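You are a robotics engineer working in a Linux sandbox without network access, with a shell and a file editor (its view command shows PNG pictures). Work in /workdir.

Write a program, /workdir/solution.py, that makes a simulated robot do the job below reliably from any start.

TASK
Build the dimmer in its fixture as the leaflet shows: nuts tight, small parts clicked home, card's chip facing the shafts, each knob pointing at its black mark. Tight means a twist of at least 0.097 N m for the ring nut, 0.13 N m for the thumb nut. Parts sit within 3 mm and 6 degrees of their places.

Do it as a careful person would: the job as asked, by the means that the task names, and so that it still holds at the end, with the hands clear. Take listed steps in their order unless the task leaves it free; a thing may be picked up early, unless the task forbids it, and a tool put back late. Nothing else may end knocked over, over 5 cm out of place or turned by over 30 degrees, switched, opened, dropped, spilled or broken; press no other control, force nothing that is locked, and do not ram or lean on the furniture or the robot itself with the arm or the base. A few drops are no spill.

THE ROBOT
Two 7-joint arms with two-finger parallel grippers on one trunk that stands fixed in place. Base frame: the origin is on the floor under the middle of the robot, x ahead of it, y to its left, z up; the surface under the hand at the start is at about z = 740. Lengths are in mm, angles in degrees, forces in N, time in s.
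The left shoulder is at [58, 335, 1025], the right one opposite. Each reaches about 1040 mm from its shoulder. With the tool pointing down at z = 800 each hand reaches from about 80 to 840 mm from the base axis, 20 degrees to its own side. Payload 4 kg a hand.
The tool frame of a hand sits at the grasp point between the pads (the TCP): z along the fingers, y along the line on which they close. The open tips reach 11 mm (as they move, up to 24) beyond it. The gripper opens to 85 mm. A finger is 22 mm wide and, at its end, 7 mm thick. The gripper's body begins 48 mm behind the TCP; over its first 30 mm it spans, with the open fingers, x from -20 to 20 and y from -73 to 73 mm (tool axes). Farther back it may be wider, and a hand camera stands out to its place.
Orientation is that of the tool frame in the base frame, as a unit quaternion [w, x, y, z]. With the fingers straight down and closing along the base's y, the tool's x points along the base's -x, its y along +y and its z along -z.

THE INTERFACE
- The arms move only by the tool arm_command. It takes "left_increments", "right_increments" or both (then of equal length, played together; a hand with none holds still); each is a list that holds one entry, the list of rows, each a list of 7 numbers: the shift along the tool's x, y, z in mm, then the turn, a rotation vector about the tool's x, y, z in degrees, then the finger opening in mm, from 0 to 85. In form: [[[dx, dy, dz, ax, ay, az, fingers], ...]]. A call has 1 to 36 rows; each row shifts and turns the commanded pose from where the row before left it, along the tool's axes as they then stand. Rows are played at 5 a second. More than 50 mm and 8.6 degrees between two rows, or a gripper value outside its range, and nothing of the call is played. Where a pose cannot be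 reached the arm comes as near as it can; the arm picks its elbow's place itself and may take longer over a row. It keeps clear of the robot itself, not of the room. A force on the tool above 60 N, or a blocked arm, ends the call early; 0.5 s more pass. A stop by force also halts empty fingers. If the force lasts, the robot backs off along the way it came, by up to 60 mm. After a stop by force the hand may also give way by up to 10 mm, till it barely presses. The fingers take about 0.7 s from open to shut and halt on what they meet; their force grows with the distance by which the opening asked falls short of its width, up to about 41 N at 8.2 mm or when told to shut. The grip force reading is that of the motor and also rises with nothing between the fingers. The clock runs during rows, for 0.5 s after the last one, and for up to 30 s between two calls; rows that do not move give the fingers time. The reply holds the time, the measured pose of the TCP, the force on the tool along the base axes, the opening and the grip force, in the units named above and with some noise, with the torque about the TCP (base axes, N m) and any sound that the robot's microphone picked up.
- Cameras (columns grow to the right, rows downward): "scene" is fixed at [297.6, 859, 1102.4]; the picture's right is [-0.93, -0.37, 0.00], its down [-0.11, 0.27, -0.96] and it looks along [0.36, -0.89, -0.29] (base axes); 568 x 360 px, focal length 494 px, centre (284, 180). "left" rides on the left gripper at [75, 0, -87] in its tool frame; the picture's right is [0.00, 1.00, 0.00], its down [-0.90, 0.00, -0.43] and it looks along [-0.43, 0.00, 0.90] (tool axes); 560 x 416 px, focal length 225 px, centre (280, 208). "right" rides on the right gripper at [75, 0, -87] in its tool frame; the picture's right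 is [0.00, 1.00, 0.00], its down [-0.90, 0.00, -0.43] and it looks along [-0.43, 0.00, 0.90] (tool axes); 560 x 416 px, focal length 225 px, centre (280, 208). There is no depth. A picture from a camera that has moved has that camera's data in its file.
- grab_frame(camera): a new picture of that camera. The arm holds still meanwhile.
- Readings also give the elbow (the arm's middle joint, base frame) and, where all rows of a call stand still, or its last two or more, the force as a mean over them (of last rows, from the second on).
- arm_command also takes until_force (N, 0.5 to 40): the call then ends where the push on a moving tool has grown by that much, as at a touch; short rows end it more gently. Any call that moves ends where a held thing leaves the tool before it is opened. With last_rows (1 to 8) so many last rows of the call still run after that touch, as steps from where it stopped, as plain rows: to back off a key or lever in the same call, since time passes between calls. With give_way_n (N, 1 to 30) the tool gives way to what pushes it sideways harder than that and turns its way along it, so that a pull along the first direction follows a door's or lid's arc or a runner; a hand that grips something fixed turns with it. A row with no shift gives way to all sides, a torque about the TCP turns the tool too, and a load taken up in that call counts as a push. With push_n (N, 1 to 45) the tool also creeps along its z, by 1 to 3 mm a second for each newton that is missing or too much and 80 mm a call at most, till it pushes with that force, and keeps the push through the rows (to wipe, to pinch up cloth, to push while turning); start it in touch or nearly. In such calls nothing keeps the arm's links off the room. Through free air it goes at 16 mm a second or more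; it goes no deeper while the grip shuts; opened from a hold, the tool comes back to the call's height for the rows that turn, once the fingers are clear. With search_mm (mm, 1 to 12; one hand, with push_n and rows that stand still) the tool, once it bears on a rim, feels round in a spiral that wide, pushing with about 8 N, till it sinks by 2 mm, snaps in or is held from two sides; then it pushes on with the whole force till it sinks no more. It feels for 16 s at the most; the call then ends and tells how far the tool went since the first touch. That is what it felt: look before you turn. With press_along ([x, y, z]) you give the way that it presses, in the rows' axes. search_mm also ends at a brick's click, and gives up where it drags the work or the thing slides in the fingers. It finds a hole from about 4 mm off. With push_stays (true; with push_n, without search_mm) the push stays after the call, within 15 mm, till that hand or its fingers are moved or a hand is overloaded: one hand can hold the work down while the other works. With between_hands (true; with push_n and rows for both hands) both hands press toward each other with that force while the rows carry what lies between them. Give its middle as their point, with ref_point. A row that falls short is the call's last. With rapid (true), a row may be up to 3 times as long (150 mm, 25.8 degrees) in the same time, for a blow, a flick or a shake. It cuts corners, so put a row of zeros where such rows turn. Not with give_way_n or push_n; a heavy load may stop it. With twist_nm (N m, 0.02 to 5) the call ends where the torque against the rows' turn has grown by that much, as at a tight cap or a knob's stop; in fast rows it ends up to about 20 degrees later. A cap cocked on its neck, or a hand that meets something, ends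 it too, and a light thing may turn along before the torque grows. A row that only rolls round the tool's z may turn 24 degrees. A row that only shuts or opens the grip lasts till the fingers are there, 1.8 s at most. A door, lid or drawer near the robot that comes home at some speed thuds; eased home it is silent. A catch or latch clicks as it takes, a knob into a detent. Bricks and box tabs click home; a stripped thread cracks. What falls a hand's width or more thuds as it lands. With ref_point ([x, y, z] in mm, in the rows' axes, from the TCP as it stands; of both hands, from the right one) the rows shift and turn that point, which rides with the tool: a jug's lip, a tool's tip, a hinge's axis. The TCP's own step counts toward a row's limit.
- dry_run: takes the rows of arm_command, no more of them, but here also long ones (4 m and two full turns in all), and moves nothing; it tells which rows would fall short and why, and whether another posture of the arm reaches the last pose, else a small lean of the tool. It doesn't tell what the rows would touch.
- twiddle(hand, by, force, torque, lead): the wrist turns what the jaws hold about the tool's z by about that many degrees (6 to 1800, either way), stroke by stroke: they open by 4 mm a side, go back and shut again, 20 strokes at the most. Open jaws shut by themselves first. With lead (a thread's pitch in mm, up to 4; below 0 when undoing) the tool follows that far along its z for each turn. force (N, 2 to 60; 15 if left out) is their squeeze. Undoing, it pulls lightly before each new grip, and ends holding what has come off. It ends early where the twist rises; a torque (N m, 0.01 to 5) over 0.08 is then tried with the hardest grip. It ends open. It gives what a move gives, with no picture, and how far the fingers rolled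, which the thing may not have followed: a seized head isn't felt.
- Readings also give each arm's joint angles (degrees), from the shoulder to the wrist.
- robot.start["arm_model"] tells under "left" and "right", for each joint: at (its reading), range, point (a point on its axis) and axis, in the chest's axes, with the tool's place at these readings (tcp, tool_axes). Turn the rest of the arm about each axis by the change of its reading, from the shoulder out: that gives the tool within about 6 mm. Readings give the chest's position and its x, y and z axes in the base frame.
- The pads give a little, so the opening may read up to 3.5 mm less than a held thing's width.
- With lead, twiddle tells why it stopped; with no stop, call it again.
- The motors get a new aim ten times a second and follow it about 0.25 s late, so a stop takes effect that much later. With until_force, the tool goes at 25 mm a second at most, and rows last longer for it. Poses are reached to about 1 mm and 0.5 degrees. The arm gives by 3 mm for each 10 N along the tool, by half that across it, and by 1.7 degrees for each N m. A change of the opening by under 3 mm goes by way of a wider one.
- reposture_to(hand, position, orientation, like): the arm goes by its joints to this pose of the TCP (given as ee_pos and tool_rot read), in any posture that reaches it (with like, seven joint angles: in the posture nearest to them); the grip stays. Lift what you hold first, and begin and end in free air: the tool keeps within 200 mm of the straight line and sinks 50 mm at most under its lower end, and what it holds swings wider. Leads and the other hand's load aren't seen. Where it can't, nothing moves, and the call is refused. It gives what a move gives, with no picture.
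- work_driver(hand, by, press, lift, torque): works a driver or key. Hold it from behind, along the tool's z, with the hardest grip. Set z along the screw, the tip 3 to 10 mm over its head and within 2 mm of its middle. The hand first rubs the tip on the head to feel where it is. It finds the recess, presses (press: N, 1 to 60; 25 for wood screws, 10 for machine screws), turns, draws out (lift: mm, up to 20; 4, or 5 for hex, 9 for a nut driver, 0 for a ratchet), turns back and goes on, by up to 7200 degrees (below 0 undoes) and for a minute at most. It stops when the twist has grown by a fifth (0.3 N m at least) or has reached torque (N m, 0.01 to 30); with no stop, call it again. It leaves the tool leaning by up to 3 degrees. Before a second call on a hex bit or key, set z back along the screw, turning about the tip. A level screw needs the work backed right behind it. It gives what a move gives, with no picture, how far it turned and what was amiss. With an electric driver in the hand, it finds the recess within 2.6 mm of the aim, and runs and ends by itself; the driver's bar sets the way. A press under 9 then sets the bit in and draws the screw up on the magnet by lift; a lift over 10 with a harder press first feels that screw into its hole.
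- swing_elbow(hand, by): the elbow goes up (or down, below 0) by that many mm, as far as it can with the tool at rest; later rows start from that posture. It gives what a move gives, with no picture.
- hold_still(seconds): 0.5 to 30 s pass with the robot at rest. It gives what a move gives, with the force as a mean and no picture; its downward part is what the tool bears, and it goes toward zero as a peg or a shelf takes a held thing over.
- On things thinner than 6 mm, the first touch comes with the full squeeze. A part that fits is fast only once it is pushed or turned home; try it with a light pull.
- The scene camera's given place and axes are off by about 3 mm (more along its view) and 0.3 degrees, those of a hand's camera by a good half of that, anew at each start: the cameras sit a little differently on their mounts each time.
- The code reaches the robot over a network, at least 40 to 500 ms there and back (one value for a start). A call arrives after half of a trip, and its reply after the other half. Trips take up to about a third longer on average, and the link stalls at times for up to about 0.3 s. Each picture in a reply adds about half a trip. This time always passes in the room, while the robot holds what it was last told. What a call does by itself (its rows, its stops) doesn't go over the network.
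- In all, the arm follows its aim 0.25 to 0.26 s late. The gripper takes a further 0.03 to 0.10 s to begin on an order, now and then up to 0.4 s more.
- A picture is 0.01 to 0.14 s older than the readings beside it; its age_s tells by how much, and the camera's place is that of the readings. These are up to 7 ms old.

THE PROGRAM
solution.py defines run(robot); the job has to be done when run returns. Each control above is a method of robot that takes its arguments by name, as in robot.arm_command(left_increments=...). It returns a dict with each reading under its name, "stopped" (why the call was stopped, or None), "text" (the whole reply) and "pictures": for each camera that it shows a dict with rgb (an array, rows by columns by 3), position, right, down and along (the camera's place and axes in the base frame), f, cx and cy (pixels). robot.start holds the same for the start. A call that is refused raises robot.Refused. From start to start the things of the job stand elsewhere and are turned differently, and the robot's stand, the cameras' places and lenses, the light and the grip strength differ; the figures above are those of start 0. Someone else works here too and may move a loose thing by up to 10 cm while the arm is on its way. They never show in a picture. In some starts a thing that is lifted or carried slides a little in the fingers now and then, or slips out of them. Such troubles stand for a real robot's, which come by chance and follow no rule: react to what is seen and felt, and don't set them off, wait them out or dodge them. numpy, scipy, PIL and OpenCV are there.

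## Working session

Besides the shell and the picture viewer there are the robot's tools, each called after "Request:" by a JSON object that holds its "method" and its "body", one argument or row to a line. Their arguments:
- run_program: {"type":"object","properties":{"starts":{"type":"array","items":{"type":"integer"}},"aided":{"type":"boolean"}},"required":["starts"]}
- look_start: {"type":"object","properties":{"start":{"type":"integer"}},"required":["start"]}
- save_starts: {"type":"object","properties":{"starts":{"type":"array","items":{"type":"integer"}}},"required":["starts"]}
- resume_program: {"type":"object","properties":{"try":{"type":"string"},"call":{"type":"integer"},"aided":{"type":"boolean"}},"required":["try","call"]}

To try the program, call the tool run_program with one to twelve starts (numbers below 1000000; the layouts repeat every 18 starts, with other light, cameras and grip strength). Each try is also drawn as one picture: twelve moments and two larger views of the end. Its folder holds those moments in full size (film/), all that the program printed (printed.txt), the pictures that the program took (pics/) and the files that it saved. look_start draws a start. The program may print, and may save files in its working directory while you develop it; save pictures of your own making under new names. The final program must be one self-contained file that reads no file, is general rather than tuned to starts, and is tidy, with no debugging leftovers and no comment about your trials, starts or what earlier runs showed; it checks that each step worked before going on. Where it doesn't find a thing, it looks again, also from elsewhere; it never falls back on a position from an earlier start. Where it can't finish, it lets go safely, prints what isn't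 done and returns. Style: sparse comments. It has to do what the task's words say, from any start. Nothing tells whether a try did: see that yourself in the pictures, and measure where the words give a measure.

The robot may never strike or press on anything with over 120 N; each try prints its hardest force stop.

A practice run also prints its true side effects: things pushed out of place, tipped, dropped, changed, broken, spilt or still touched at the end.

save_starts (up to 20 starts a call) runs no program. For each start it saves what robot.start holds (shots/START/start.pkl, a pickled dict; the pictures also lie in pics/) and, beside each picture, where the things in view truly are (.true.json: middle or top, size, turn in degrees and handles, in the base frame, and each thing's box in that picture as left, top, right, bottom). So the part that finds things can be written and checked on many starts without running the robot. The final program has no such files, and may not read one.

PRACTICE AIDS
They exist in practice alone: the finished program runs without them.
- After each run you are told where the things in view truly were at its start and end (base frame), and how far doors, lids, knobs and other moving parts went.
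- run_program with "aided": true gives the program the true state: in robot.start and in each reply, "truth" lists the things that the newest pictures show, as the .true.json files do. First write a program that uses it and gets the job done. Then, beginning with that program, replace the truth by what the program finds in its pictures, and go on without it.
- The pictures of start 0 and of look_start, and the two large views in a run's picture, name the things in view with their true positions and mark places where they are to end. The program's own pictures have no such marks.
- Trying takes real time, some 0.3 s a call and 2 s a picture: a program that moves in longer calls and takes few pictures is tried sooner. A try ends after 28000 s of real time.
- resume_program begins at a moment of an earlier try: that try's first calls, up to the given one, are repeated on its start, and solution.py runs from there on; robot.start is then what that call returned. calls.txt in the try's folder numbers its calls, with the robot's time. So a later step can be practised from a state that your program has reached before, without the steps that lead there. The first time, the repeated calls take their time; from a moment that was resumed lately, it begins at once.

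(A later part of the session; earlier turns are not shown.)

Request:
{"method": "run_program", "body": {
  "starts": [1026,1027,1028,1029,1030,1031,1032,1033,1034,1035,1036,1037]
}}

```text
start 1026: the program ran to its end; ended at 2103 s after 493 calls; force stops 0; side effects: none; picture: runs/045_start1026/film.png
truly, at the start (base frame, mm): dimmer board middle [781.0, 231.0, 764.0], turned 49.0 degrees; dimmer cover middle [766.0, -4.0, 755.0], turned 91.0 degrees; blue relay middle [829.0, -111.0, 749.0], turned 87.0 degrees; red driver card middle [664.0, -235.0, 753.0], turned -90.0 degrees; ceramic fuse middle [664.0, -325.0, 755.0], turned -90.0 degrees; ring nut middle [669.0, 379.0, 744.0], turned -116.0 degrees; red knob middle [565.0, 186.0, 749.0], turned -22.0 degrees; red lamp lens middle [605.0, -415.0, 749.0], turned -179.0 degrees; ring nut middle [525.0, 273.0, 744.0], turned -61.0 degrees; yellow knob middle [848.0, 357.0, 749.0], turned 140.0 degrees; yellow lamp lens middle [535.0, 22.0, 749.0], turned -60.0 degrees; ring nut middle [510.0, 131.0, 744.0], turned -62.0 degrees; green knob middle [666.0, 192.0, 749.0], turned 24.0 degrees; green lamp lens middle [631.0, 128.0, 755.0], turned 157.0 degrees; ring nut middle [509.0, 62.0, 744.0], turned -36.0 degrees; blue knob middle [610.0, 200.0, 749.0], turned 20.0 degrees
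truly, at the end (base frame, mm): dimmer cover middle [640.0, -10.0, 769.0], turned -90.0 degrees; red knob middle [630.0, 49.0, 804.0], turned -90.0 degrees; red lamp lens middle [658.0, 50.0, 787.0], turned -179.0 degrees; yellow knob middle [630.0, 9.0, 804.0], turned -90.0 degrees; yellow lamp lens middle [658.0, 10.0, 787.0], turned -58.0 degrees; ring nut middle [630.0, 9.0, 789.0], turned -73.0 degrees; green knob middle [630.0, -31.0, 804.0], turned -91.0 degrees; green lamp lens middle [658.0, -30.0, 787.0], turned 112.0 degrees; ring nut middle [630.0, 49.0, 789.0], turned -50.0 degrees; blue knob middle [630.0, -71.0, 804.0], turned -91.0 degrees; blue lamp lens middle [658.0, -70.0, 787.0], turned 174.0 degrees; thumb nut middle [640.0, -111.0, 790.0], turned 138.0 degrees; thumb nut middle [640.0, 89.0, 790.0], turned -141.0 degrees; lead box middle [565.0, -525.0, 760.0], turned -2.0 degrees; blue lid middle [655.0, 535.0, 757.0], turned -90.0 degrees; potentiometer box middle [555.0, -620.0, 765.0], turned 3.0 degrees

start 1027: the program ran to its end; ended at 1989 s after 463 calls; force stops 0; side effects: none; picture: runs/045_start1027/film.png
truly, at the start (base frame, mm): dimmer board middle [786.0, 139.0, 764.0], turned 6.0 degrees; dimmer cover middle [784.0, -100.0, 755.0], turned 54.0 degrees; blue relay middle [801.0, -315.0, 749.0], turned -5.0 degrees; red driver card middle [664.0, -235.0, 753.0], turned -90.0 degrees; ceramic fuse middle [664.0, -325.0, 755.0], turned -90.0 degrees; ring nut middle [634.0, 344.0, 744.0], turned 133.0 degrees; red knob middle [747.0, 209.0, 749.0], turned -99.0 degrees; red lamp lens middle [531.0, -22.0, 749.0], turned 157.0 degrees; ring nut middle [486.0, 202.0, 744.0], turned -97.0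 degrees; yellow knob middle [604.0, 302.0, 749.0], turned -22.0 degrees; yellow lamp lens middle [519.0, 40.0, 749.0], turned -8.0 degrees; ring nut middle [627.0, 239.0, 744.0], turned -142.0 degrees; green knob middle [676.0, 218.0, 749.0], turned 32.0 degrees; green lamp lens middle [488.0, 59.0, 749.0], turned 145.0 degrees; ring nut middle [597.0, 193.0, 744.0], turned -171.0 degrees; blue knob middle [671.0, 290.0, 749.0], turned -105.0 degrees
truly, at the end (base frame, mm): dimmer cover middle [640.0, -10.0, 769.0], turned -90.0 degrees; ring nut middle [630.0, -70.0, 789.0], turned 116.0 degrees; red knob middle [630.0, 50.0, 804.0], turned -91.0 degrees; red lamp lens middle [658.0, 50.0, 787.0], turned 158.0 degrees; ring nut middle [630.0, -30.0, 789.0], turned -108.0 degrees; yellow knob middle [630.0, 10.0, 804.0], turned -90.0 degrees; yellow lamp lens middle [658.0, 10.0, 787.0], turned -7.0 degrees; ring nut middle [630.0, 10.0, 789.0], turned -156.0 degrees; green knob middle [630.0, -30.0, 804.0], turned -90.0 degrees; green lamp lens middle [658.0, -30.0, 787.0], turned 145.0 degrees; ring nut middle [630.0, 50.0, 789.0], turned 174.0 degrees; blue knob middle [630.0, -70.0, 804.0], turned -90.0 degrees; blue lamp lens middle [658.0, -70.0, 787.0], turned 86.0 degrees; thumb nut middle [640.0, 90.0, 790.0], turned 105.0 degrees; thumb nut middle [640.0, -110.0, 790.0], turned -55.0 degrees; lead box middle [565.0, -525.0, 760.0], turned -2.0 degrees

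start 1028: the program ran to its end; ended at 2102 s after 512 calls; force stops 0; side effects: none; picture: runs/045_start1028/film.png
truly, at the start (base frame, mm): dimmer board middle [721.0, 240.0, 764.0], turned -69.0 degrees; dimmer cover middle [770.0, -68.0, 755.0], turned -72.0 degrees; blue relay middle [469.0, 78.0, 749.0], turned 60.0 degrees; red driver card middle [664.0, -285.0, 753.0], turned -90.0 degrees; ring nut middle [556.0, 279.0, 744.0], turned -37.0 degrees; red knob middle [521.0, 168.0, 749.0], turned 63.0 degrees; red lamp lens middle [879.0, -299.0, 749.0], turned 102.0 degrees; ring nut middle [584.0, 119.0, 744.0], turned -164.0 degrees; yellow knob middle [614.0, 311.0, 749.0], turned 148.0 degrees; yellow lamp lens middle [775.0, -314.0, 749.0], turned -156.0 degrees; ring nut middle [550.0, 113.0, 744.0], turned -87.0 degrees; green knob middle [726.0, 87.0, 749.0], turned 167.0 degrees; green lamp lens middle [520.0, -142.0, 749.0], turned -105.0 degrees; ring nut middle [507.0, 103.0, 744.0], turned -82.0 degrees; blue knob middle [575.0, 199.0, 749.0], turned -164.0 degrees; blue lamp lens middle [718.0, -251.0, 749.0], turned -1.0 degrees
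truly, at the end (base frame, mm): dimmer board middle [639.0, -60.0, 785.0], turned -90.0 degrees; dimmer cover middle [640.0, -60.0, 769.0], turned -90.0 degrees; ring nut middle [629.0, -120.0, 789.0], turned -51.0 degrees; red knob middle [629.0, 0.0, 804.0], turned -90.0 degrees; red lamp lens middle [658.0, 0.0, 787.0], turned 103.0 degrees; ring nut middle [629.0, 0.0, 789.0], turned 178.0 degrees; yellow knob middle [629.0, -40.0, 804.0], turned -90.0 degrees; yellow lamp lens middle [658.0, -40.0, 787.0], turned -156.0 degrees; ring nut middle [629.0, -40.0, 789.0], turned -102.0 degrees; green knob middle [629.0, -80.0, 804.0], turned -90.0 degrees; green lamp lens middle [658.0, -80.0, 787.0], turned -105.0 degrees; ring nut middle [629.0, -80.0, 789.0], turned -99.0 degrees; blue knob middle [629.0, -120.0, 804.0], turned -90.0 degrees; blue lamp lens middle [658.0, -120.0, 787.0], turned 0.0 degrees; thumb nut middle [640.0, -160.0, 790.0], turned 100.0 degrees; thumb nut middle [640.0, 40.0, 790.0], turned 56.0 degrees
yellow knob: the yellow knob points another way than it did

start 1029: the program ran to its end; ended at 2323 s after 545 calls; force stops 0; side effects: none; picture: runs/045_start1029/film.png
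truly, at the start (base frame, mm): dimmer board middle [879.0, 247.0, 764.0], turned -35.0 degrees; dimmer cover middle [898.0, -93.0, 755.0], turned -73.0 degrees; blue relay middle [647.0, -53.0, 749.0], turned 161.0 degrees; red driver card middle [764.0, -235.0, 753.0], turned -90.0 degrees; ceramic fuse middle [764.0, -325.0, 755.0], turned -90.0 degrees; ring nut middle [726.0, 282.0, 744.0], turned 6.0 degrees; red knob middle [671.0, 180.0, 749.0], turned 99.0 degrees; red lamp lens middle [598.0, -399.0, 749.0], turned 0.0 degrees; ring nut middle [710.0, 344.0, 744.0], turned -112.0 degrees; yellow knob middle [784.0, 346.0, 749.0], turned -24.0 degrees; yellow lamp lens middle [578.0, -343.0, 749.0], turned -117.0 degrees; ring nut middle [682.0, 231.0, 744.0], turned -88.0 degrees; green knob middle [666.0, 4.0, 749.0], turned 134.0 degrees; green lamp lens middle [634.0, 76.0, 749.0], turned 168.0 degrees; ring nut middle [584.0, 109.0, 744.0], turned -89.0 degrees; blue knob middle [643.0, 268.0, 749.0], turned -96.0 degrees
truly, at the end (base frame, mm): dimmer cover middle [741.0, -9.0, 769.0], turned -90.0 degrees; ring nut middle [730.0, -30.0, 789.0], turned -9.0 degrees; red knob middle [730.0, 50.0, 804.0], turned -89.0 degrees; red lamp lens middle [759.0, 51.0, 787.0], turned 0.0 degrees; ring nut middle [730.0, -70.0, 789.0], turned -130.0 degrees; yellow knob middle [730.0, 10.0, 804.0], turned -89.0 degrees; green knob middle [730.0, -30.0, 804.0], turned -90.0 degrees; green lamp lens middle [759.0, -29.0, 787.0], turned 168.0 degrees; ring nut middle [730.0, 50.0, 789.0], turned -107.0 degrees; blue knob middle [730.0, -70.0, 804.0], turned -90.0 degrees; blue lamp lens middle [758.0, -69.0, 787.0], turned 88.0 degrees; thumb nut middle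 [740.0, -110.0, 790.0], turned 82.0 degrees; thumb nut middle [740.0, 90.0, 790.0], turned 21.0 degrees; lead box middle [665.0, -525.0, 760.0], turned -2.0 degrees; blue lid middle [755.0, 535.0, 757.0], turned -90.0 degrees; potentiometer box middle [655.0, -620.0, 765.0], turned 3.0 degrees
red knob: the red knob points another way than it did
green knob: the fingers closed to 0.2 mm on the green knob

start 1030: the program ran to its end; ended at 2133 s after 490 calls; force stops 0; side effects: none; picture: runs/045_start1030/film.png
truly, at the start (base frame, mm): dimmer board middle [850.0, 329.0, 764.0], turned -124.0 degrees; dimmer cover middle [803.0, -161.0, 755.0], turned -80.0 degrees; blue relay middle [583.0, -134.0, 749.0], turned 86.0 degrees; red driver card middle [714.0, -235.0, 753.0], turned -90.0 degrees; ceramic fuse middle [714.0, -325.0, 755.0], turned -90.0 degrees; ring nut middle [562.0, 273.0, 744.0], turned 34.0 degrees; red knob middle [812.0, 159.0, 749.0], turned -128.0 degrees; red lamp lens middle [621.0, -190.0, 749.0], turned -50.0 degrees; ring nut middle [557.0, 222.0, 744.0], turned 101.0 degrees; yellow knob middle [690.0, 338.0, 749.0], turned -156.0 degrees; yellow lamp lens middle [605.0, 24.0, 749.0], turned 74.0 degrees; ring nut middle [529.0, 114.0, 744.0], turned 22.0 degrees; green knob middle [736.0, 185.0, 749.0], turned 19.0 degrees; green lamp lens middle [582.0, -50.0, 749.0], turned -16.0 degrees; ring nut middle [689.0, 222.0, 744.0], turned -75.0 degrees; blue knob middle [714.0, 265.0, 749.0], turned -108.0 degrees
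truly, at the end (base frame, mm): dimmer board middle [689.0, -10.0, 785.0], turned -90.0 degrees; dimmer cover middle [690.0, -10.0, 769.0], turned -90.0 degrees; ring nut middle [679.0, -70.0, 789.0], turned 21.0 degrees; red knob middle [679.0, 50.0, 804.0], turned -90.0 degrees; red lamp lens middle [708.0, 50.0, 787.0], turned -51.0 degrees; ring nut middle [679.0, -30.0, 789.0], turned 88.0 degrees; yellow knob middle [679.0, 10.0, 804.0], turned -91.0 degrees; yellow lamp lens middle [708.0, 10.0, 787.0], turned 163.0 degrees; ring nut middle [679.0, 50.0, 789.0], turned 11.0 degrees; green knob middle [679.0, -30.0, 804.0], turned -90.0 degrees; green lamp lens middle [708.0, -30.0, 787.0], turned -17.0 degrees; ring nut middle [679.0, 10.0, 789.0], turned -89.0 degrees; blue knob middle [679.0, -70.0, 804.0], turned -91.0 degrees; blue lamp lens middle [708.0, -70.0, 787.0], turned -11.0 degrees; thumb nut middle [690.0, 90.0, 790.0], turned -127.0 degrees; thumb nut middle [690.0, -110.0, 790.0], turned 129.0 degrees

start 1031: the program ran to its end; ended at 2474 s after 577 calls; force stops 0; side effects: none; picture: runs/045_start1031/film.png
truly, at the start (base frame, mm): dimmer board middle [832.0, 239.0, 764.0], turned 86.0 degrees; dimmer cover middle [825.0, 18.0, 755.0], turned -122.0 degrees; blue relay middle [560.0, -76.0, 749.0], turned 85.0 degrees; red driver card middle [714.0, -235.0, 753.0], turned -90.0 degrees; ceramic fuse middle [714.0, -325.0, 755.0], turned -90.0 degrees; ring nut middle [569.0, 338.0, 744.0], turned -82.0 degrees; red knob middle [724.0, 232.0, 749.0], turned -160.0 degrees; red lamp lens middle [610.0, -47.0, 749.0], turned 84.0 degrees; ring nut middle [635.0, 335.0, 744.0], turned 156.0 degrees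; yellow knob middle [687.0, 335.0, 749.0], turned -168.0 degrees; ring nut middle [521.0, 109.0, 744.0], turned -157.0 degrees; green knob middle [587.0, 94.0, 749.0], turned 135.0 degrees; green lamp lens middle [626.0, 74.0, 749.0], turned -8.0 degrees; ring nut middle [588.0, 41.0, 744.0], turned 46.0 degrees; blue knob middle [627.0, 182.0, 749.0], turned -86.0 degrees; blue lamp lens middle [738.0, -437.0, 749.0], turned -88.0 degrees
truly, at the end (base frame, mm): dimmer board middle [689.0, -11.0, 785.0], turned -90.0 degrees; dimmer cover middle [689.0, -10.0, 769.0], turned -90.0 degrees; ring nut middle [679.0, -71.0, 789.0], turned -92.0 degrees; red knob middle [680.0, 49.0, 804.0], turned -90.0 degrees; red lamp lens middle [707.0, 50.0, 787.0], turned 84.0 degrees; ring nut middle [679.0, -31.0, 789.0], turned 148.0 degrees; yellow knob middle [679.0, 9.0, 804.0], turned -90.0 degrees; yellow lamp lens middle [707.0, 10.0, 787.0], turned -100.0 degrees; ring nut middle [679.0, 9.0, 789.0], turned -167.0 degrees; green knob middle [679.0, -31.0, 804.0], turned -90.0 degrees; green lamp lens middle [707.0, -30.0, 787.0], turned -8.0 degrees; ring nut middle [680.0, 49.0, 789.0], turned 32.0 degrees; blue knob middle [679.0, -71.0, 804.0], turned -90.0 degrees; blue lamp lens middle [707.0, -70.0, 787.0], turned -90.0 degrees; thumb nut middle [690.0, -111.0, 790.0], turned -75.0 degrees; thumb nut middle [690.0, 89.0, 790.0], turned -123.0 degrees
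yellow lens: the yellow lens slipped in the fingers or out of them
yellow lens: the yellow lens did not click home
yellow lens: the yellow lens is not in its place

start 1032: the program ran to its end; ended at 2264 s after 578 calls; force stops 0; side effects: none; picture: runs/045_start1032/film.png
truly, at the start (base frame, mm): dimmer board middle [839.0, 82.0, 764.0], turned -57.0 degrees; dimmer cover middle [816.0, -150.0, 755.0], turned 83.0 degrees; blue relay middle [612.0, -238.0, 749.0], turned 59.0 degrees; red driver card middle [714.0, -285.0, 753.0], turned -90.0 degrees; ceramic fuse middle [714.0, -375.0, 755.0], turned -90.0 degrees; ring nut middle [537.0, 151.0, 744.0], turned -79.0 degrees; red knob middle [616.0, 182.0, 749.0], turned -56.0 degrees; red lamp lens middle [575.0, -80.0, 749.0], turned 165.0 degrees; ring nut middle [726.0, 250.0, 744.0], turned -123.0 degrees; yellow knob middle [761.0, 303.0, 749.0], turned 142.0 degrees; yellow lamp lens middle [832.0, -304.0, 749.0], turned 162.0 degrees; ring nut middle [732.0, 211.0, 744.0], turned -115.0 degrees; green knob middle [691.0, 142.0, 749.0], turned -154.0 degrees; green lamp lens middle [571.0, -285.0, 749.0], turned 45.0 degrees; ring nut middle [586.0, 14.0, 744.0], turned 160.0 degrees; blue knob middle [739.0, 133.0, 749.0], turned 1.0 degrees
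truly, at the end (base frame, mm): dimmer board middle [690.0, -60.0, 785.0], turned -90.0 degrees; dimmer cover middle [690.0, -60.0, 769.0], turned -90.0 degrees; ring nut middle [680.0, -40.0, 789.0], turned -95.0 degrees; red knob middle [680.0, 0.0, 804.0], turned -90.0 degrees; red lamp lens middle [708.0, 0.0, 787.0], turned 165.0 degrees; ring nut middle [680.0, -120.0, 789.0], turned -140.0 degrees; yellow knob middle [680.0, -40.0, 804.0], turned -90.0 degrees; yellow lamp lens middle [708.0, -40.0, 787.0], turned 162.0 degrees; green knob middle [680.0, -80.0, 804.0], turned -90.0 degrees; green lamp lens middle [708.0, -80.0, 787.0], turned 45.0 degrees; blue knob middle [680.0, -120.0, 804.0], turned -89.0 degrees; blue lamp lens middle [708.0, -120.0, 787.0], turned -143.0 degrees; thumb nut middle [690.0, -160.0, 790.0], turned -15.0 degrees; thumb nut middle [690.0, 40.0, 790.0], turned -86.0 degrees; lead box middle [615.0, -575.0, 760.0], turned -2.0 degrees; blue lid middle [705.0, 485.0, 757.0], turned -90.0 degrees
board: the board slipped in the fingers or out of them
cover: the cover slipped in the fingers or out of them
blue knob: the blue knob slipped in the fingers or out of them

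start 1033: the program ran to its end; ended at 2147 s after 517 calls; force stops 0; side effects: none; picture: runs/045_start1033/film.png
truly, at the start (base frame, mm): dimmer board middle [811.0, 154.0, 764.0], turned -46.0 degrees; dimmer cover middle [772.0, -162.0, 755.0], turned -89.0 degrees; blue relay middle [553.0, -69.0, 749.0], turned 37.0 degrees; red driver card middle [664.0, -185.0, 753.0], turned -90.0 degrees; ceramic fuse middle [665.0, -275.0, 755.0], turned -90.0 degrees; ring nut middle [608.0, 364.0, 744.0], turned 42.0 degrees; red knob middle [676.0, 282.0, 749.0], turned -54.0 degrees; red lamp lens middle [530.0, -252.0, 749.0], turned -13.0 degrees; ring nut middle [474.0, 223.0, 744.0], turned -116.0 degrees; yellow knob middle [751.0, 361.0, 749.0], turned 32.0 degrees; yellow lamp lens middle [857.0, -105.0, 749.0], turned 107.0 degrees; ring nut middle [592.0, 300.0, 744.0], turned -56.0 degrees; green knob middle [675.0, 219.0, 749.0], turned -70.0 degrees; green lamp lens middle [492.0, -186.0, 749.0], turned -179.0 degrees; ring nut middle [575.0, 228.0, 744.0], turned 119.0 degrees; blue knob middle [779.0, 290.0, 749.0], turned -128.0 degrees
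truly, at the end (base frame, mm): dimmer cover middle [640.0, 41.0, 769.0], turned -90.0 degrees; ring nut middle [630.0, -20.0, 789.0], turned 28.0 degrees; red knob middle [630.0, 100.0, 804.0], turned -89.0 degrees; red lamp lens middle [658.0, 101.0, 787.0], turned -16.0 degrees; ring nut middle [630.0, 60.0, 789.0], turned -129.0 degrees; yellow knob middle [630.0, 60.0, 804.0], turned -88.0 degrees; yellow lamp lens middle [658.0, 61.0, 787.0], turned 108.0 degrees; ring nut middle [630.0, 20.0, 789.0], turned -71.0 degrees; green knob middle [630.0, 20.0, 804.0], turned -89.0 degrees; green lamp lens middle [658.0, 21.0, 787.0], turned 178.0 degrees; ring nut middle [630.0, 100.0, 789.0], turned 102.0 degrees; blue knob middle [630.0, -20.0, 804.0], turned -89.0 degrees; blue lamp lens middle [658.0, -19.0, 787.0], turned -133.0 degrees; thumb nut middle [640.0, -60.0, 790.0], turned -76.0 degrees; lead box middle [565.0, -475.0, 760.0], turned -2.0 degrees; blue lid middle [655.0, 585.0, 757.0], turned -90.0 degrees
ring nut of the blue channel: the ring nut slipped in the fingers or out of them
blue knob: the blue knob points another way than it did

start 1034: the program ran to its end; ended at 158 s after 72 calls; force stops 0; side effects: none; picture: runs/045_start1034/film.png
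truly, at the start (base frame, mm): dimmer board middle [822.0, 297.0, 764.0], turned -100.0 degrees; dimmer cover middle [797.0, 49.0, 755.0], turned -86.0 degrees; blue relay middle [488.0, 36.0, 749.0], turned 67.0 degrees; red driver card middle [664.0, -185.0, 753.0], turned -90.0 degrees; ceramic fuse middle [664.0, -275.0, 755.0], turned -90.0 degrees; ring nut middle [505.0, 317.0, 744.0], turned -129.0 degrees; red knob middle [723.0, 274.0, 749.0], turned 113.0 degrees; red lamp lens middle [545.0, -107.0, 749.0], turned -14.0 degrees; ring nut middle [653.0, 254.0, 744.0], turned -101.0 degrees; yellow knob middle [677.0, 384.0, 749.0], turned -26.0 degrees; yellow lamp lens middle [563.0, 2.0, 749.0], turned 30.0 degrees; ring nut middle [580.0, 255.0, 744.0], turned -78.0 degrees; green knob middle [724.0, 155.0, 749.0], turned -167.0 degrees; green lamp lens middle [498.0, -61.0, 749.0], turned 91.0 degrees; ring nut middle [492.0, 124.0, 744.0], turned -142.0 degrees; blue knob middle [743.0, 363.0, 749.0], turned -131.0 degrees
truly, at the end (base frame, mm): dimmer board middle [822.0, 297.0, 764.0], turned -100.0 degrees; dimmer cover middle [797.0, 49.0, 755.0], turned -86.0 degrees; ring nut middle [505.0, 317.0, 744.0], turned -129.0 degrees; red knob middle [723.0, 274.0, 749.0], turned 113.0 degrees; red lamp lens middle [545.0, -107.0, 749.0], turned -14.0 degrees; ring nut middle [653.0, 254.0, 744.0], turned -101.0 degrees; yellow knob middle [677.0, 384.0, 749.0], turned -26.0 degrees; yellow lamp lens middle [563.0, 2.0, 749.0], turned 30.0 degrees; ring nut middle [580.0, 255.0, 744.0], turned -78.0 degrees; green knob middle [724.0, 155.0, 749.0], turned -167.0 degrees; green lamp lens middle [498.0, -61.0, 749.0], turned 91.0 degrees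; blue knob middle [743.0, 363.0, 749.0], turned -131.0 degrees; blue lamp lens middle [556.0, -36.0, 749.0], turned -65.0 degrees; thumb nut middle [542.0, 214.0, 746.0], turned -177.0 degrees; lead box middle [565.0, -475.0, 760.0], turned -2.0 degrees; potentiometer box middle [555.0, -570.0, 765.0], turned 3.0 degrees
fixture: the left hand did not get to its place: None
fixture: the left hand did not get to its place: None
fixture: the left hand did not get to its place: None
fixture: the left hand did not get to its place: None
fixture: the left hand did not get to its place: None
fixture: the left hand did not get to its place: None
fixture: the left hand did not get to its place: None
fixture: the left hand did not get to its place: None
gave up on the fixture; not done: board, relay, card, fuse, cover, left thumb nut, right thumb nut, ring nut of the red channel, ring nut of the yellow channel, ring nut of the green channel, ring nut of the blue channel, red lens, yellow lens, green lens, blue lens, red knob, yellow knob, green knob, blue knob

start 1035: the program ran to its end; ended at 1997 s after 491 calls; force stops 0; side effects: none; picture: runs/045_start1035/film.png
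truly, at the start (base frame, mm): dimmer board middle [784.0, 286.0, 764.0], turned 37.0 degrees; dimmer cover middle [756.0, 56.0, 755.0], turned -72.0 degrees; blue relay middle [427.0, -27.0, 749.0], turned 80.0 degrees; red driver card middle [614.0, -235.0, 753.0], turned -90.0 degrees; ceramic fuse middle [615.0, -325.0, 755.0], turned -90.0 degrees; ring nut middle [482.0, 321.0, 744.0], turned 43.0 degrees; red knob middle [622.0, 185.0, 749.0], turned 19.0 degrees; red lamp lens middle [575.0, -322.0, 753.0], turned 65.0 degrees; ring nut middle [538.0, 208.0, 744.0], turned -118.0 degrees; yellow knob middle [664.0, 329.0, 749.0], turned -83.0 degrees; yellow lamp lens middle [673.0, -159.0, 749.0], turned 108.0 degrees; ring nut middle [556.0, 302.0, 744.0], turned -167.0 degrees; green knob middle [560.0, 162.0, 749.0], turned -154.0 degrees; green lamp lens middle [460.0, 6.0, 749.0], turned -56.0 degrees; ring nut middle [512.0, 146.0, 744.0], turned -34.0 degrees; blue knob middle [498.0, 253.0, 749.0], turned -107.0 degrees
truly, at the end (base frame, mm): dimmer cover middle [591.0, -11.0, 769.0], turned -90.0 degrees; red knob middle [580.0, 50.0, 804.0], turned -90.0 degrees; red lamp lens middle [609.0, 49.0, 787.0], turned 20.0 degrees; ring nut middle [580.0, 10.0, 789.0], turned -128.0 degrees; yellow knob middle [580.0, 10.0, 804.0], turned -90.0 degrees; yellow lamp lens middle [609.0, 9.0, 787.0], turned 107.0 degrees; green knob middle [580.0, -30.0, 804.0], turned -90.0 degrees; green lamp lens middle [609.0, -31.0, 787.0], turned -56.0 degrees; ring nut middle [580.0, 50.0, 789.0], turned -45.0 degrees; blue knob middle [580.0, -70.0, 804.0], turned -91.0 degrees; blue lamp lens middle [609.0, -71.0, 787.0], turned 66.0 degrees; thumb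 nut middle [590.0, -110.0, 790.0], turned -12.0 degrees; thumb nut middle [590.0, 90.0, 790.0], turned 124.0 degrees; lead box middle [515.0, -525.0, 760.0], turned -2.0 degrees; blue lid middle [605.0, 535.0, 757.0], turned -90.0 degrees; potentiometer box middle [505.0, -620.0, 765.0], turned 3.0 degrees

start 1036: the program ran to its end; ended at 2073 s after 483 calls; force stops 0; side effects: none; picture: runs/045_start1036/film.png
truly, at the start (base frame, mm): dimmer board middle [773.0, 160.0, 764.0], turned 53.0 degrees; dimmer cover middle [778.0, -176.0, 755.0], turned 87.0 degrees; blue relay middle [534.0, -299.0, 749.0], turned -127.0 degrees; red driver card middle [664.0, -285.0, 753.0], turned -90.0 degrees; ceramic fuse middle [665.0, -375.0, 755.0], turned -90.0 degrees; ring nut middle [479.0, 229.0, 744.0], turned 109.0 degrees; red knob middle [601.0, 122.0, 749.0], turned -62.0 degrees; red lamp lens middle [512.0, -366.0, 749.0], turned 10.0 degrees; ring nut middle [532.0, 121.0, 744.0], turned -86.0 degrees; yellow knob middle [569.0, 192.0, 749.0], turned -134.0 degrees; yellow lamp lens middle [494.0, -115.0, 749.0], turned -93.0 degrees; ring nut middle [474.0, 80.0, 744.0], turned -35.0 degrees; green knob middle [675.0, 156.0, 749.0], turned 10.0 degrees; green lamp lens middle [511.0, -10.0, 749.0], turned 96.0 degrees; ring nut middle [553.0, 6.0, 744.0], turned -43.0 degrees; blue knob middle [669.0, 245.0, 749.0], turned -74.0 degrees
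truly, at the end (base frame, mm): dimmer board middle [640.0, -60.0, 785.0], turned -90.0 degrees; dimmer cover middle [639.0, -61.0, 769.0], turned -90.0 degrees; ring nut middle [630.0, -120.0, 789.0], turned 98.0 degrees; red knob middle [630.0, 0.0, 804.0], turned -90.0 degrees; yellow knob middle [630.0, -40.0, 804.0], turned -90.0 degrees; green knob middle [630.0, -80.0, 804.0], turned -90.0 degrees; green lamp lens middle [657.0, -81.0, 787.0], turned 96.0 degrees; blue knob middle [630.0, -120.0, 804.0], turned -90.0 degrees; blue lamp lens middle [657.0, -121.0, 787.0], turned 44.0 degrees; thumb nut middle [640.0, -160.0, 790.0], turned -130.0 degrees; thumb nut middle [640.0, 40.0, 790.0], turned -124.0 degrees; lead box middle [565.0, -575.0, 760.0], turned -2.0 degrees; blue lid middle [655.0, 485.0, 757.0], turned -90.0 degrees; potentiometer box middle [555.0, -670.0, 765.0], turned 3.0 degrees; nut box middle [715.0, -580.0, 756.0], turned 4.0 degrees; knob box middle [710.0, -670.0, 762.0], turned -5.0 degrees
red knob: the red knob points another way than it did

start 1037: the program ran to its end; ended at 2189 s after 501 calls; force stops 0; side effects: none; picture: runs/045_start1037/film.png
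truly, at the start (base frame, mm): dimmer board middle [829.0, 248.0, 764.0], turned -81.0 degrees; dimmer cover middle [836.0, 18.0, 755.0], turned -99.0 degrees; blue relay middle [843.0, -165.0, 749.0], turned -30.0 degrees; red driver card middle [714.0, -185.0, 753.0], turned -90.0 degrees; ceramic fuse middle [714.0, -275.0, 755.0], turned -90.0 degrees; ring nut middle [632.0, 396.0, 744.0], turned 105.0 degrees; red knob middle [657.0, 236.0, 749.0], turned -36.0 degrees; red lamp lens middle [896.0, -202.0, 749.0], turned 64.0 degrees; ring nut middle [543.0, 272.0, 744.0], turned 62.0 degrees; yellow knob middle [742.0, 293.0, 749.0], turned -49.0 degrees; yellow lamp lens middle [543.0, -78.0, 749.0], turned -89.0 degrees; ring nut middle [573.0, 201.0, 744.0], turned 20.0 degrees; green knob middle [753.0, 242.0, 749.0], turned 51.0 degrees; green lamp lens middle [570.0, 169.0, 749.0], turned 86.0 degrees; ring nut middle [560.0, 135.0, 744.0], turned -121.0 degrees; blue knob middle [625.0, 282.0, 749.0], turned 105.0 degrees
truly, at the end (base frame, mm): dimmer board middle [690.0, 40.0, 785.0], turned -90.0 degrees; dimmer cover middle [691.0, 40.0, 769.0], turned -90.0 degrees; ring nut middle [680.0, -20.0, 789.0], turned 87.0 degrees; red knob middle [680.0, 100.0, 804.0], turned -90.0 degrees; red lamp lens middle [709.0, 100.0, 787.0], turned 61.0 degrees; yellow knob middle [680.0, 60.0, 804.0], turned -90.0 degrees; yellow lamp lens middle [709.0, 60.0, 787.0], turned -89.0 degrees; green knob middle [680.0, 20.0, 804.0], turned -90.0 degrees; green lamp lens middle [709.0, 20.0, 787.0], turned 90.0 degrees; ring nut middle [680.0, 100.0, 789.0], turned -133.0 degrees; blue knob middle [680.0, -20.0, 804.0], turned -90.0 degrees; blue lamp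 lens middle [709.0, -20.0, 787.0], turned 92.0 degrees; thumb nut middle [690.0, 140.0, 790.0], turned 133.0 degrees; thumb nut middle [690.0, -60.0, 790.0], turned 67.0 degrees; lead box middle [615.0, -475.0, 760.0], turned -2.0 degrees; blue lid middle [705.0, 585.0, 757.0], turned -90.0 degrees
```

```bash
cd /workdir && head -30 runs/045_start1034/calls.txt | cut -c1-330; ls runs/045_start1034 runs/045_start1034/pics | head -40; grep -n "did not get to its place" src/*.py
```

```text
1 7.2 s arm_command
2 12.2 s arm_command
3 12.6 s grab_frame
4 15.1 s arm_command
5 15.6 s grab_frame
6 17.6 s arm_command
7 18.9 s arm_command
8 20.7 s arm_command
9 22.1 s arm_command
10 25.0 s reposture_to
11 30.4 s arm_command
12 30.8 s grab_frame
13 33.2 s arm_command
14 33.6 s grab_frame
15 36.0 s arm_command
16 37.3 s arm_command
17 38.7 s arm_command
18 40.0 s arm_command
19 42.8 s reposture_to
20 48.1 s arm_command
21 48.6 s grab_frame
22 50.9 s arm_command
23 51.3 s grab_frame
24 53.7 s arm_command
25 55.0 s arm_command
26 56.3 s arm_command
27 57.7 s arm_command
28 60.6 s reposture_to
29 66.0 s arm_command
30 66.5 s grab_frame
runs/045_start1034:
calls.txt
film
film.png
pics
printed.txt
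solution.py

runs/045_start1034/pics:
000_left.json
000_left.png
000_right.json
000_right.png
000_scene.json
000_scene.png
004_left.json
004_left.png
007_left.json
007_left.png
017_left.json
017_left.png
019_left.json
019_left.png
029_left.json
029_left.png
031_left.json
031_left.png
041_left.json
041_left.png
043_left.json
043_left.png
053_left.json
053_left.png
055_left.json
055_left.png
065_left.json
065_left.png
067_left.json
067_left.png
074_left.json
src/f_job.py:130:            raise Trouble(f"the {arm.name} hand did not get to its place: {reply['stopped']}")
```

View /workdir/runs/045_start1034/film.png

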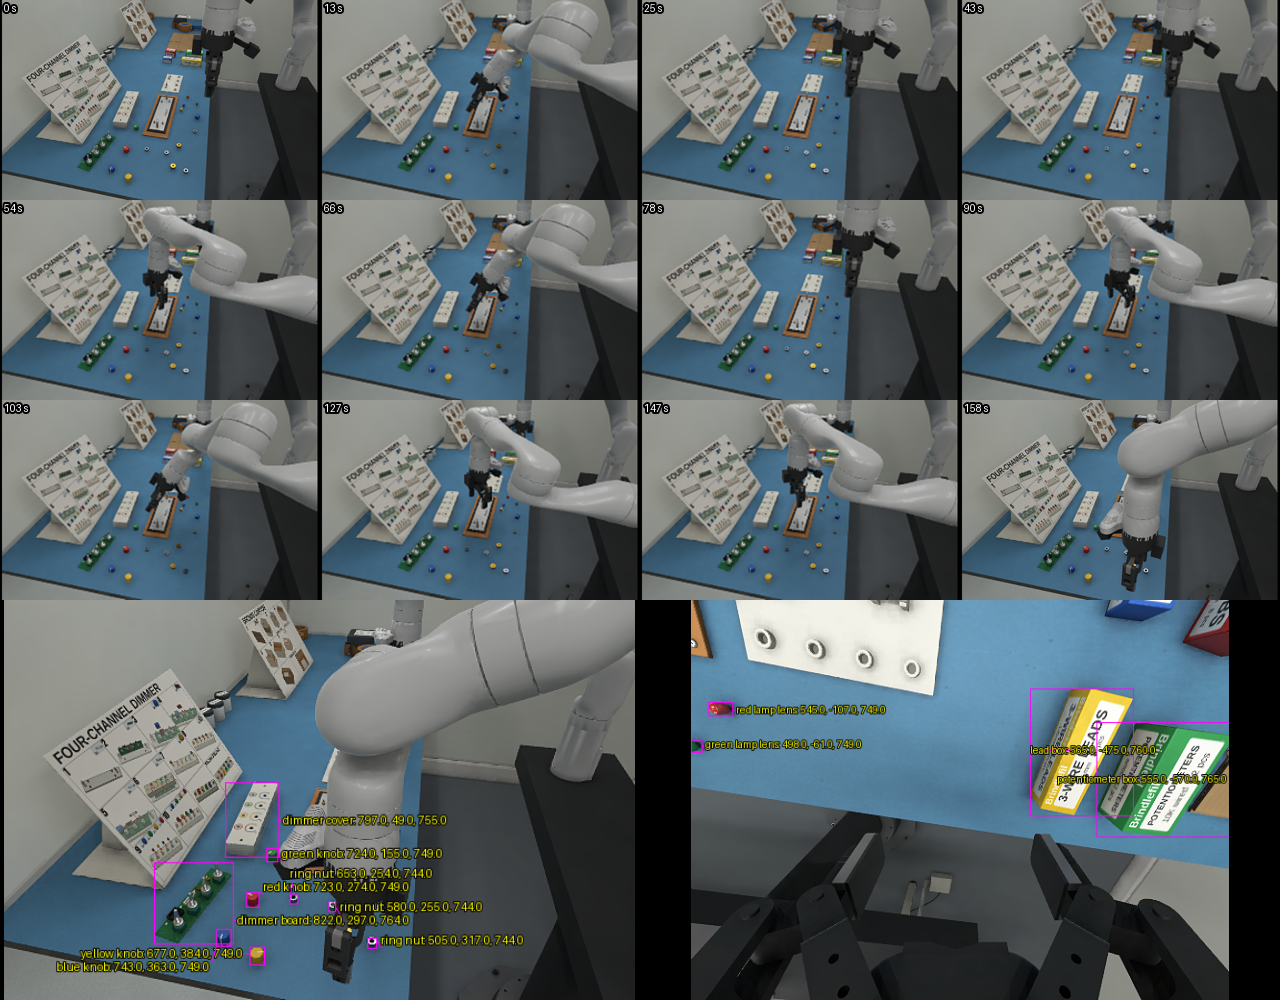

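```bash
cd /workdir && sed -n 42,204p src/f_job.py; sed -n 110,330p src/a_core.py
```

```text
# Places to look from, beside the fixture: x, y outward, height, yaw, lean.
STATIONS = [(-50, 215, 160, 10, 0), (50, 215, 150, 179, 25), (-95, 125, 160, -15, 0), (70, 335, 150, 170, 25),
            (-75, 345, 160, 35, 0), (70, 125, 150, 190, 30)]
FIXTURE_VIEWS = [(30, 50, 95, 0, 30), (20, 50, 110, 0, 0), (-10, 40, 110, 90, 0), (-30, 50, 110, 179, 12)]
PARK = (-120, 400, 160, 170, 0)


class Job:
    def __init__(self, robot):
        self.robot = robot
        self.arms = [Arm(robot, name) for name in ("left", "right")]
        self.middle = BENCH
        self.built, self.loose, self.views = [Thing(fixture_kind, np.eye(4))], [], []
        self.in_tray, self.dismissed, self.lying, self.missed, self.lost = set(IN_TRAY), [], [], [], {}
        self.placed, self.dropped, self.wary, self.rolled, self.upturned = False, False, False, 0.0, None

    # ------------------------------------------------------------ moving

    def assembly(self, arm):
        return [Thing(thing.kind, arm.fixture @ thing.pose) for thing in self.built]

    @property
    def frame(self):
        """The fixture's pose for planning; each arm has its own, which differs a little."""
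        return self.arms[0].fixture

    def heard(self, *sounds):
        return any(sound in arm.sounds for arm in self.arms for sound in sounds)

    def listen_anew(self):
        for arm in self.arms:
            arm.sounds = ""

    def other(self, arm):
        return self.arms[arm is self.arms[0]]

    def handiest(self, T):
        """The arm to work at this pose in the fixture's frame, and the place as that arm has it."""
        def cost(arm):
            tool = downward(apply(arm.fixture, T[:3, 3]) + Z * 25)
            return max(arm.stretch(tool), 715) + apart(arm.now, tool) / 100

        arm = min(self.arms, key=cost)
        return arm, apply(arm.fixture, T[:3, 3])

    def station(self, arm, x, y, height, yaw, lean):
        return arm.eased(downward(self.middle + (x, y * arm.side, height), yaw * arm.side, lean))

    def headroom(self, arm, T, P):
        """How far the tool has to rise from T for its points P to pass over everything."""
        P = apply(T, P)
        least = 86 if not arm.load else 24 if any(thing.kind is cover_kind for thing in self.built) else 34
        rise = self.middle[2] + least - P[:, 2].min()
        for thing in self.assembly(arm) + self.loose if arm.load else ():
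            Q, (low, high) = apply(inv(thing.ground), P), thing.kind.shape.bounds
            over = ((Q > low - 22) & (Q < high + 22))[:, :2].all(1)
            if over.any():
                rise = max(rise, thing.skin[:, 2].max() + 12 - P[over, 2].min())
        return rise

    def route(self, arm, target):
        """Up, across at a safe height and down again, keeping away from the leaflet behind the fixture."""
        corners = []
        if apart(arm.aim, target) > 60:
            corners = [shifted(T, -X * max(T[0, 3] - self.middle[0] - 40, 0)) for T in (arm.aim, target)]
        path = arm.path([*corners, target], 17 if arm.load else 28)
        P = gripper(round(max(arm.width, arm.fingers))).skin[::3]
        if arm.load:
            P = np.vstack([P, apply(arm.load.pose, arm.load.kind.shape.skin)])
        heights = np.array([T[2, 3] + self.headroom(arm, arm.eased(T, REACH + 2), P) for T in path])
        steps = abs(np.subtract.outer(*[np.arange(len(path))] * 2))
        heights = (heights - 12 * np.maximum(steps - 1, 0)).max(1)
        if not arm.load:
            heights = np.maximum(heights, [T[2, 3] for T in path])
        return [arm.eased(pose((*T[:2, 3], z), T[:3, :3]), REACH + 2) for T, z in zip(path, heights)]

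    def travel(self, arm, target, fingers=None):
        """Takes the tool to the target, or with a load to a place above it; the other hand keeps away."""
        other = self.other(arm)
        if apart(other.now, self.station(other, *PARK)) > 40:
            self.travel_alone(other, self.station(other, *PARK))
        self.travel_alone(arm, target, fingers)

    def travel_alone(self, arm, target, fingers=None):
        way = self.route(arm, target)
        reply = arm.go(*way, *[target] * (not arm.load), fingers=fingers, speed=21 if arm.load else 32, rest=3)
        self.check_grip(arm)
        if reply["stopped"] or apart(arm.now, target) > 12:
            raise Trouble(f"the {arm.name} hand did not get to its place: {reply['stopped']}")

    def both_to(self, station):
        moves = {}
        for arm in self.arms:
            target = self.station(arm, *station)
            moves[arm] = arm.rows(self.route(arm, target) + [target], 85)
        together(moves, rest=3)

    # ------------------------------------------------------------ looking

    def find_fixture(self):
        pictures = self.robot.start["pictures"]
        views = [View(arm.eye, pictures[arm.name], arm.width) for arm in self.arms]
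        views.append(View(Eye(pictures["scene"], np.eye(4)), pictures["scene"]))
        for station in STATIONS:
            for T, _ in slab_guesses(fixture_kind, views, BENCH, 1):
                self.middle = T[:3, 3]
                if all(self.calibrate(arm, T) for arm in self.arms):
                    self.middle = np.mean([arm.fixture[:3, 3] for arm in self.arms], 0)
                    return
            self.middle = BENCH
            self.both_to(station)
            views = views[-4:] + [arm.look() for arm in self.arms]
        raise Trouble("the fixture was not found")

    def calibrate(self, arm, T):
        views = []
        for station in FIXTURE_VIEWS:
            self.travel(arm, self.station(arm, *station))
            views.append(arm.look())
        arm.fixture = calibrate(arm.eye, T, views)
        return arm.fixture is not None

    def large(self, arm):
        return self.assembly(arm) + [thing for thing in self.loose if thing.kind.large]

    def survey(self, wanted):
        """Looks over the bench from one pair of places after another, till a part of this kind is seen."""
        self.loose, self.views, seen = [], [], []
        if wanted.large and self.wary:
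            seen += self.look_round(*self.handiest(np.eye(4)), 170)
        elif wanted in self.lost:
            seen += self.look_round(*self.handiest(flat(*self.lost[wanted][:2, 3], 0)), 110)
        for k in range(0, len(STATIONS), 2):
            views = []
            for station in STATIONS[k:k + 2]:
                self.both_to(station)
                views += [arm.look() for arm in self.arms]
            self.views, seen = self.views or views, seen + views
            for kind in (tray_kind, cover_kind, board_kind):
                if all(thing.kind is not kind for thing in self.built + self.loose):
                    self.loose += self.large_part(kind, views, seen if kind is wanted and self.wary else ())
            self.note(find_small(views, self.middle, self.large(self.arms[0])))
            if not self.candidates(wanted) and not wanted.large:
                self.note(self.fallen(wanted, seen, lambda p: on_bench(p, self.middle)))
            if self.candidates(wanted):
                return
        self.in_tray, self.dismissed = set(IN_TRAY), []
        raise Trouble(f"no {wanted.name} was found")

    def large_part(self, kind, views, after_fall):
        """The part, if it lies flat in the views or askew in those taken after a fall."""
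        others = self.large(self.arms[0])
        found = find_large(kind, views, self.middle, others)
        score = found.score if found else 0
        if after_fall and score < 0.7:
            askew = find_askew(kind, after_fall, self.middle, others)
            if askew.score > max(score + 0.05, 0.52):
                return [askew]
        return [found] if score > 0.45 else []

    def fallen(self, kind, views, near):
        """Parts of this kind in any position, where nothing else is known to stand."""
        arm = self.arms[0]
    def __init__(self, robot, name):
        self.robot, self.name = robot, name
        self.side = 1 if name == "left" else -1
        chest = np.array(robot.start["chest position"], float)
        joints = np.array(robot.start["arm_model"][name]["point"], float)
        self.shoulder = chest + [joints[0, 0], joints[0, 1], joints[1, 2]]
        self.fingers, self.fixture, self.load, self.held, self.sounds = 85.0, None, None, 0.0, ""
        self.read(robot.start)
        self.aim, self.cramped = self.now, False
        self.eye = Eye(robot.start["pictures"][name], self.now, self.width)

    def read(self, reply):
        w, x, y, z = reply[self.name + "_tool_rot"]
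        self.now = pose(reply[self.name + "_ee_pos"], Rotation.from_quat([x, y, z, w]).as_matrix())
        self.joints = reply[self.name + "_joint angles"]
        self.width = reply[self.name + "_width"]
        self.force = np.array(reply[self.name + "_force"], float)
        self.sounds += str(reply.get("heard") or "")
        self.reply = reply
        return reply

    @property
    def at(self):
        return self.now[:3, 3]

    def bearing(self, p):
        return heading(p - self.shoulder)

    def stretch(self, T):
        return np.linalg.norm(T[:3, 3] - HAND * T[:3, 2] - self.shoulder)

    def wrist_angles(self, T):
        """The wrist's bend, the hand's roll (0 in mid range), and whether the wrist has to flip over to get there."""
        span = T[:3, 3] - HAND * T[:3, 2] - self.shoulder
        d, along = np.linalg.norm(span), unit(span)
        a = min((UPPER_ARM ** 2 - FOREARM ** 2 + d * d) / (2 * d), UPPER_ARM)
        up = rot(along * -12 * self.side) @ unit(Z - along * along[2])
        forearm = unit(span - a * along - np.sqrt(UPPER_ARM ** 2 - a * a) * up)
        across = unit(cross(cross(along, up), forearm))
        inward, aside = -across @ T[:3, 2], cross(forearm, across) @ T[:3, 2]
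        return between(forearm, T[:3, 2]), heading(T[:3, :3].T @ forearm), inward < 0.25 and abs(aside) < 0.42

    def reaches(self, T, limit=REACH):
        if not 330 < self.stretch(T) <= limit:
            return False
        bend, roll, flipped = self.wrist_angles(T)
        return 18 < bend < 110 and abs(roll) < 163 and not flipped

    def eased(self, T, limit=REACH - 4):
        """T, leaned just enough to be within reach."""
        axis = rot(Z * self.bearing(T[:3, 3])) @ -Y
        for lean in range(60):
            out = pose(T[:3, 3], rot(axis * lean) @ T[:3, :3])
            if self.stretch(out) <= limit:
                break
        return out

    def over(self, p, yaw, opening):
        """The most upright pose that has the finger tips at p."""
        R = self.eased(downward(p + Z * tip_depth(opening), yaw), REACH)[:3, :3]
        return pose(p - R[:, 2] * tip_depth(opening), R)

    def split(self, T, winding=0.0):
        """T's orientation as a lean and a yaw, the yaw counted along the roll joint's range."""
        lean = swing(-Z, T[:3, 2])
        yaw = heading((rot(-lean) @ T[:3, :3] @ FLIP)[:, 0])
        middle = self.bearing(T[:3, 3]) + 180 + winding + wrap(self.wrist_angles(T)[1] - winding)
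        return lean, middle + wrap(yaw - middle)

    def path(self, targets, speed):
        """Poses a row apart along straight lines through the targets, from the commanded pose."""
        path = [self.aim]
        lean1, yaw1 = self.split(self.aim, -self.side * self.joints[6])
        for T in targets:
            lean0, yaw0, (lean1, yaw1) = lean1, yaw1, self.split(T)
            if np.linalg.norm(rotvec(inv(path[-1]) @ T)) < 20 and apart(T, path[-1]) < 35:
                yaw1 = yaw0 + wrap(yaw1 - yaw0)
            turn = np.hypot(np.linalg.norm(lean1 - lean0), yaw1 - yaw0)
            start = path[-1][:3, 3]
            n = int(np.ceil(max(np.linalg.norm(T[:3, 3] - start) / speed, turn / 7.5, 0.1) - 1e-3))
            for s in np.arange(1, n + 1) / n:
                R = rot(lean0 + s * (lean1 - lean0)) @ rot(Z * (yaw0 + s * (yaw1 - yaw0))) @ FLIP
                path.append(pose(start + s * (T[:3, 3] - start), R))
        return path

    def rows(self, targets, fingers=None, speed=45.0, rest=0):
        self.fingers = self.fingers if fingers is None else float(np.clip(fingers, 0, 85))
        path = self.path(targets, speed)
        steps = [inv(a) @ b for a, b in zip(path, path[1:])]
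        return [[*map(float, T[:3, 3]), *map(float, rotvec(T)), self.fingers] for T in steps] + [self.still()] * rest

    def still(self):
        return [0.0] * 6 + [self.fingers]

    def follow(self, rows, reply, pushing=False):
        """Keeps track of the commanded pose, which the tool misses by a little each time."""
        self.read(reply)
        for row in rows:
            self.aim = self.aim @ pose(row[:3], rot(row[3:6]))
        miss = inv(self.aim) @ self.now
        far, turn = self.error(self.aim)
        self.cramped |= f"{self.name} hand out of reach" in reply["text"] and far + turn > 6 or self.joints[5] < -30
        if "on the row's line" in reply["text"] and any(rows[0][:3]):
            way = unit(np.array(rows[0][:3]))
            self.aim = self.aim @ pose(way * (way @ miss[:3, 3]))
        elif cut_short(reply) or "now the measured" in reply["text"]:
            self.aim = self.now
        elif pushing:
            self.aim = shifted(self.now, -Z * GIVE * self.force[2])
        elif np.linalg.norm(self.force) < 3 and not any(rows[-1][:6]):
            share = 0.35 if far < 2 and turn < 1 else 0.8
            self.aim = self.aim @ pose(share * miss[:3, 3], rot(share * rotvec(miss)))

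    def play(self, rows, **options):
        for i in range(0, len(rows), 36):
            reply = self.robot.arm_command(**{self.name + "_increments": [rows[i:i + 36]]}, **options)
            self.follow(rows[i:i + 36], reply, "push_n" in options)
            if cut_short(reply):
                break
        return self.reply

    def go(self, *targets, fingers=None, speed=45.0, rest=0, **options):
        return self.play(self.rows(targets, fingers, speed, rest), **options)

    def error(self, T):
        return np.linalg.norm(T[:3, 3] - self.at), np.linalg.norm(rotvec(inv(self.now) @ T))

    def settle(self, T, within=0.8, tries=3, **options):
        """Goes to T and corrects what the tool misses it by."""
        for _ in range(tries):
            self.go(T, rest=3, **options)
            far, turn = self.error(T)
            if self.reply["stopped"] or (far < within and turn < 0.8):
                break

    def go_home(self):
        """Rises, and takes the posture that the arm had at the start."""
        position, orientation, like = (self.robot.start[f"{self.name}_{key}"]
                                       for key in ("ee_pos", "tool_rot", "joint angles"))
        self.go(self.eased(shifted(self.aim, Z * (position[2] - self.at[2]))), speed=20, rest=2)
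        self.cramped = False
        self.read(self.robot.reposture_to(hand=self.name, position=position, orientation=orientation, like=like))
        self.aim = self.now

    def grip(self, fingers):
        self.fingers = float(fingers)
        return self.play([self.still()] * 2)

    def look(self):
        picture = self.robot.grab_frame(camera=self.name)["pictures"][self.name]
        self.eye.mounts = self.eye.mounts[-14:] + [inv(self.now) @ camera_pose(picture)]
        return View(self.eye, picture, self.width)


def together(moves, rest=0):
    """Plays the rows of both arms at once; moves maps each arm to its rows."""
    n = max(map(len, moves.values())) + rest
    for i in range(0, n, 36):
        piece = {arm: (rows + [arm.still()] * n)[i:min(i + 36, n)] for arm, rows in moves.items()}
        reply = next(iter(moves)).robot.arm_command(**{arm.name + "_increments": [piece[arm]] for arm in moves})
        for arm in moves:
            arm.follow(piece[arm], reply)
        if cut_short(reply):
            break
    return reply
```

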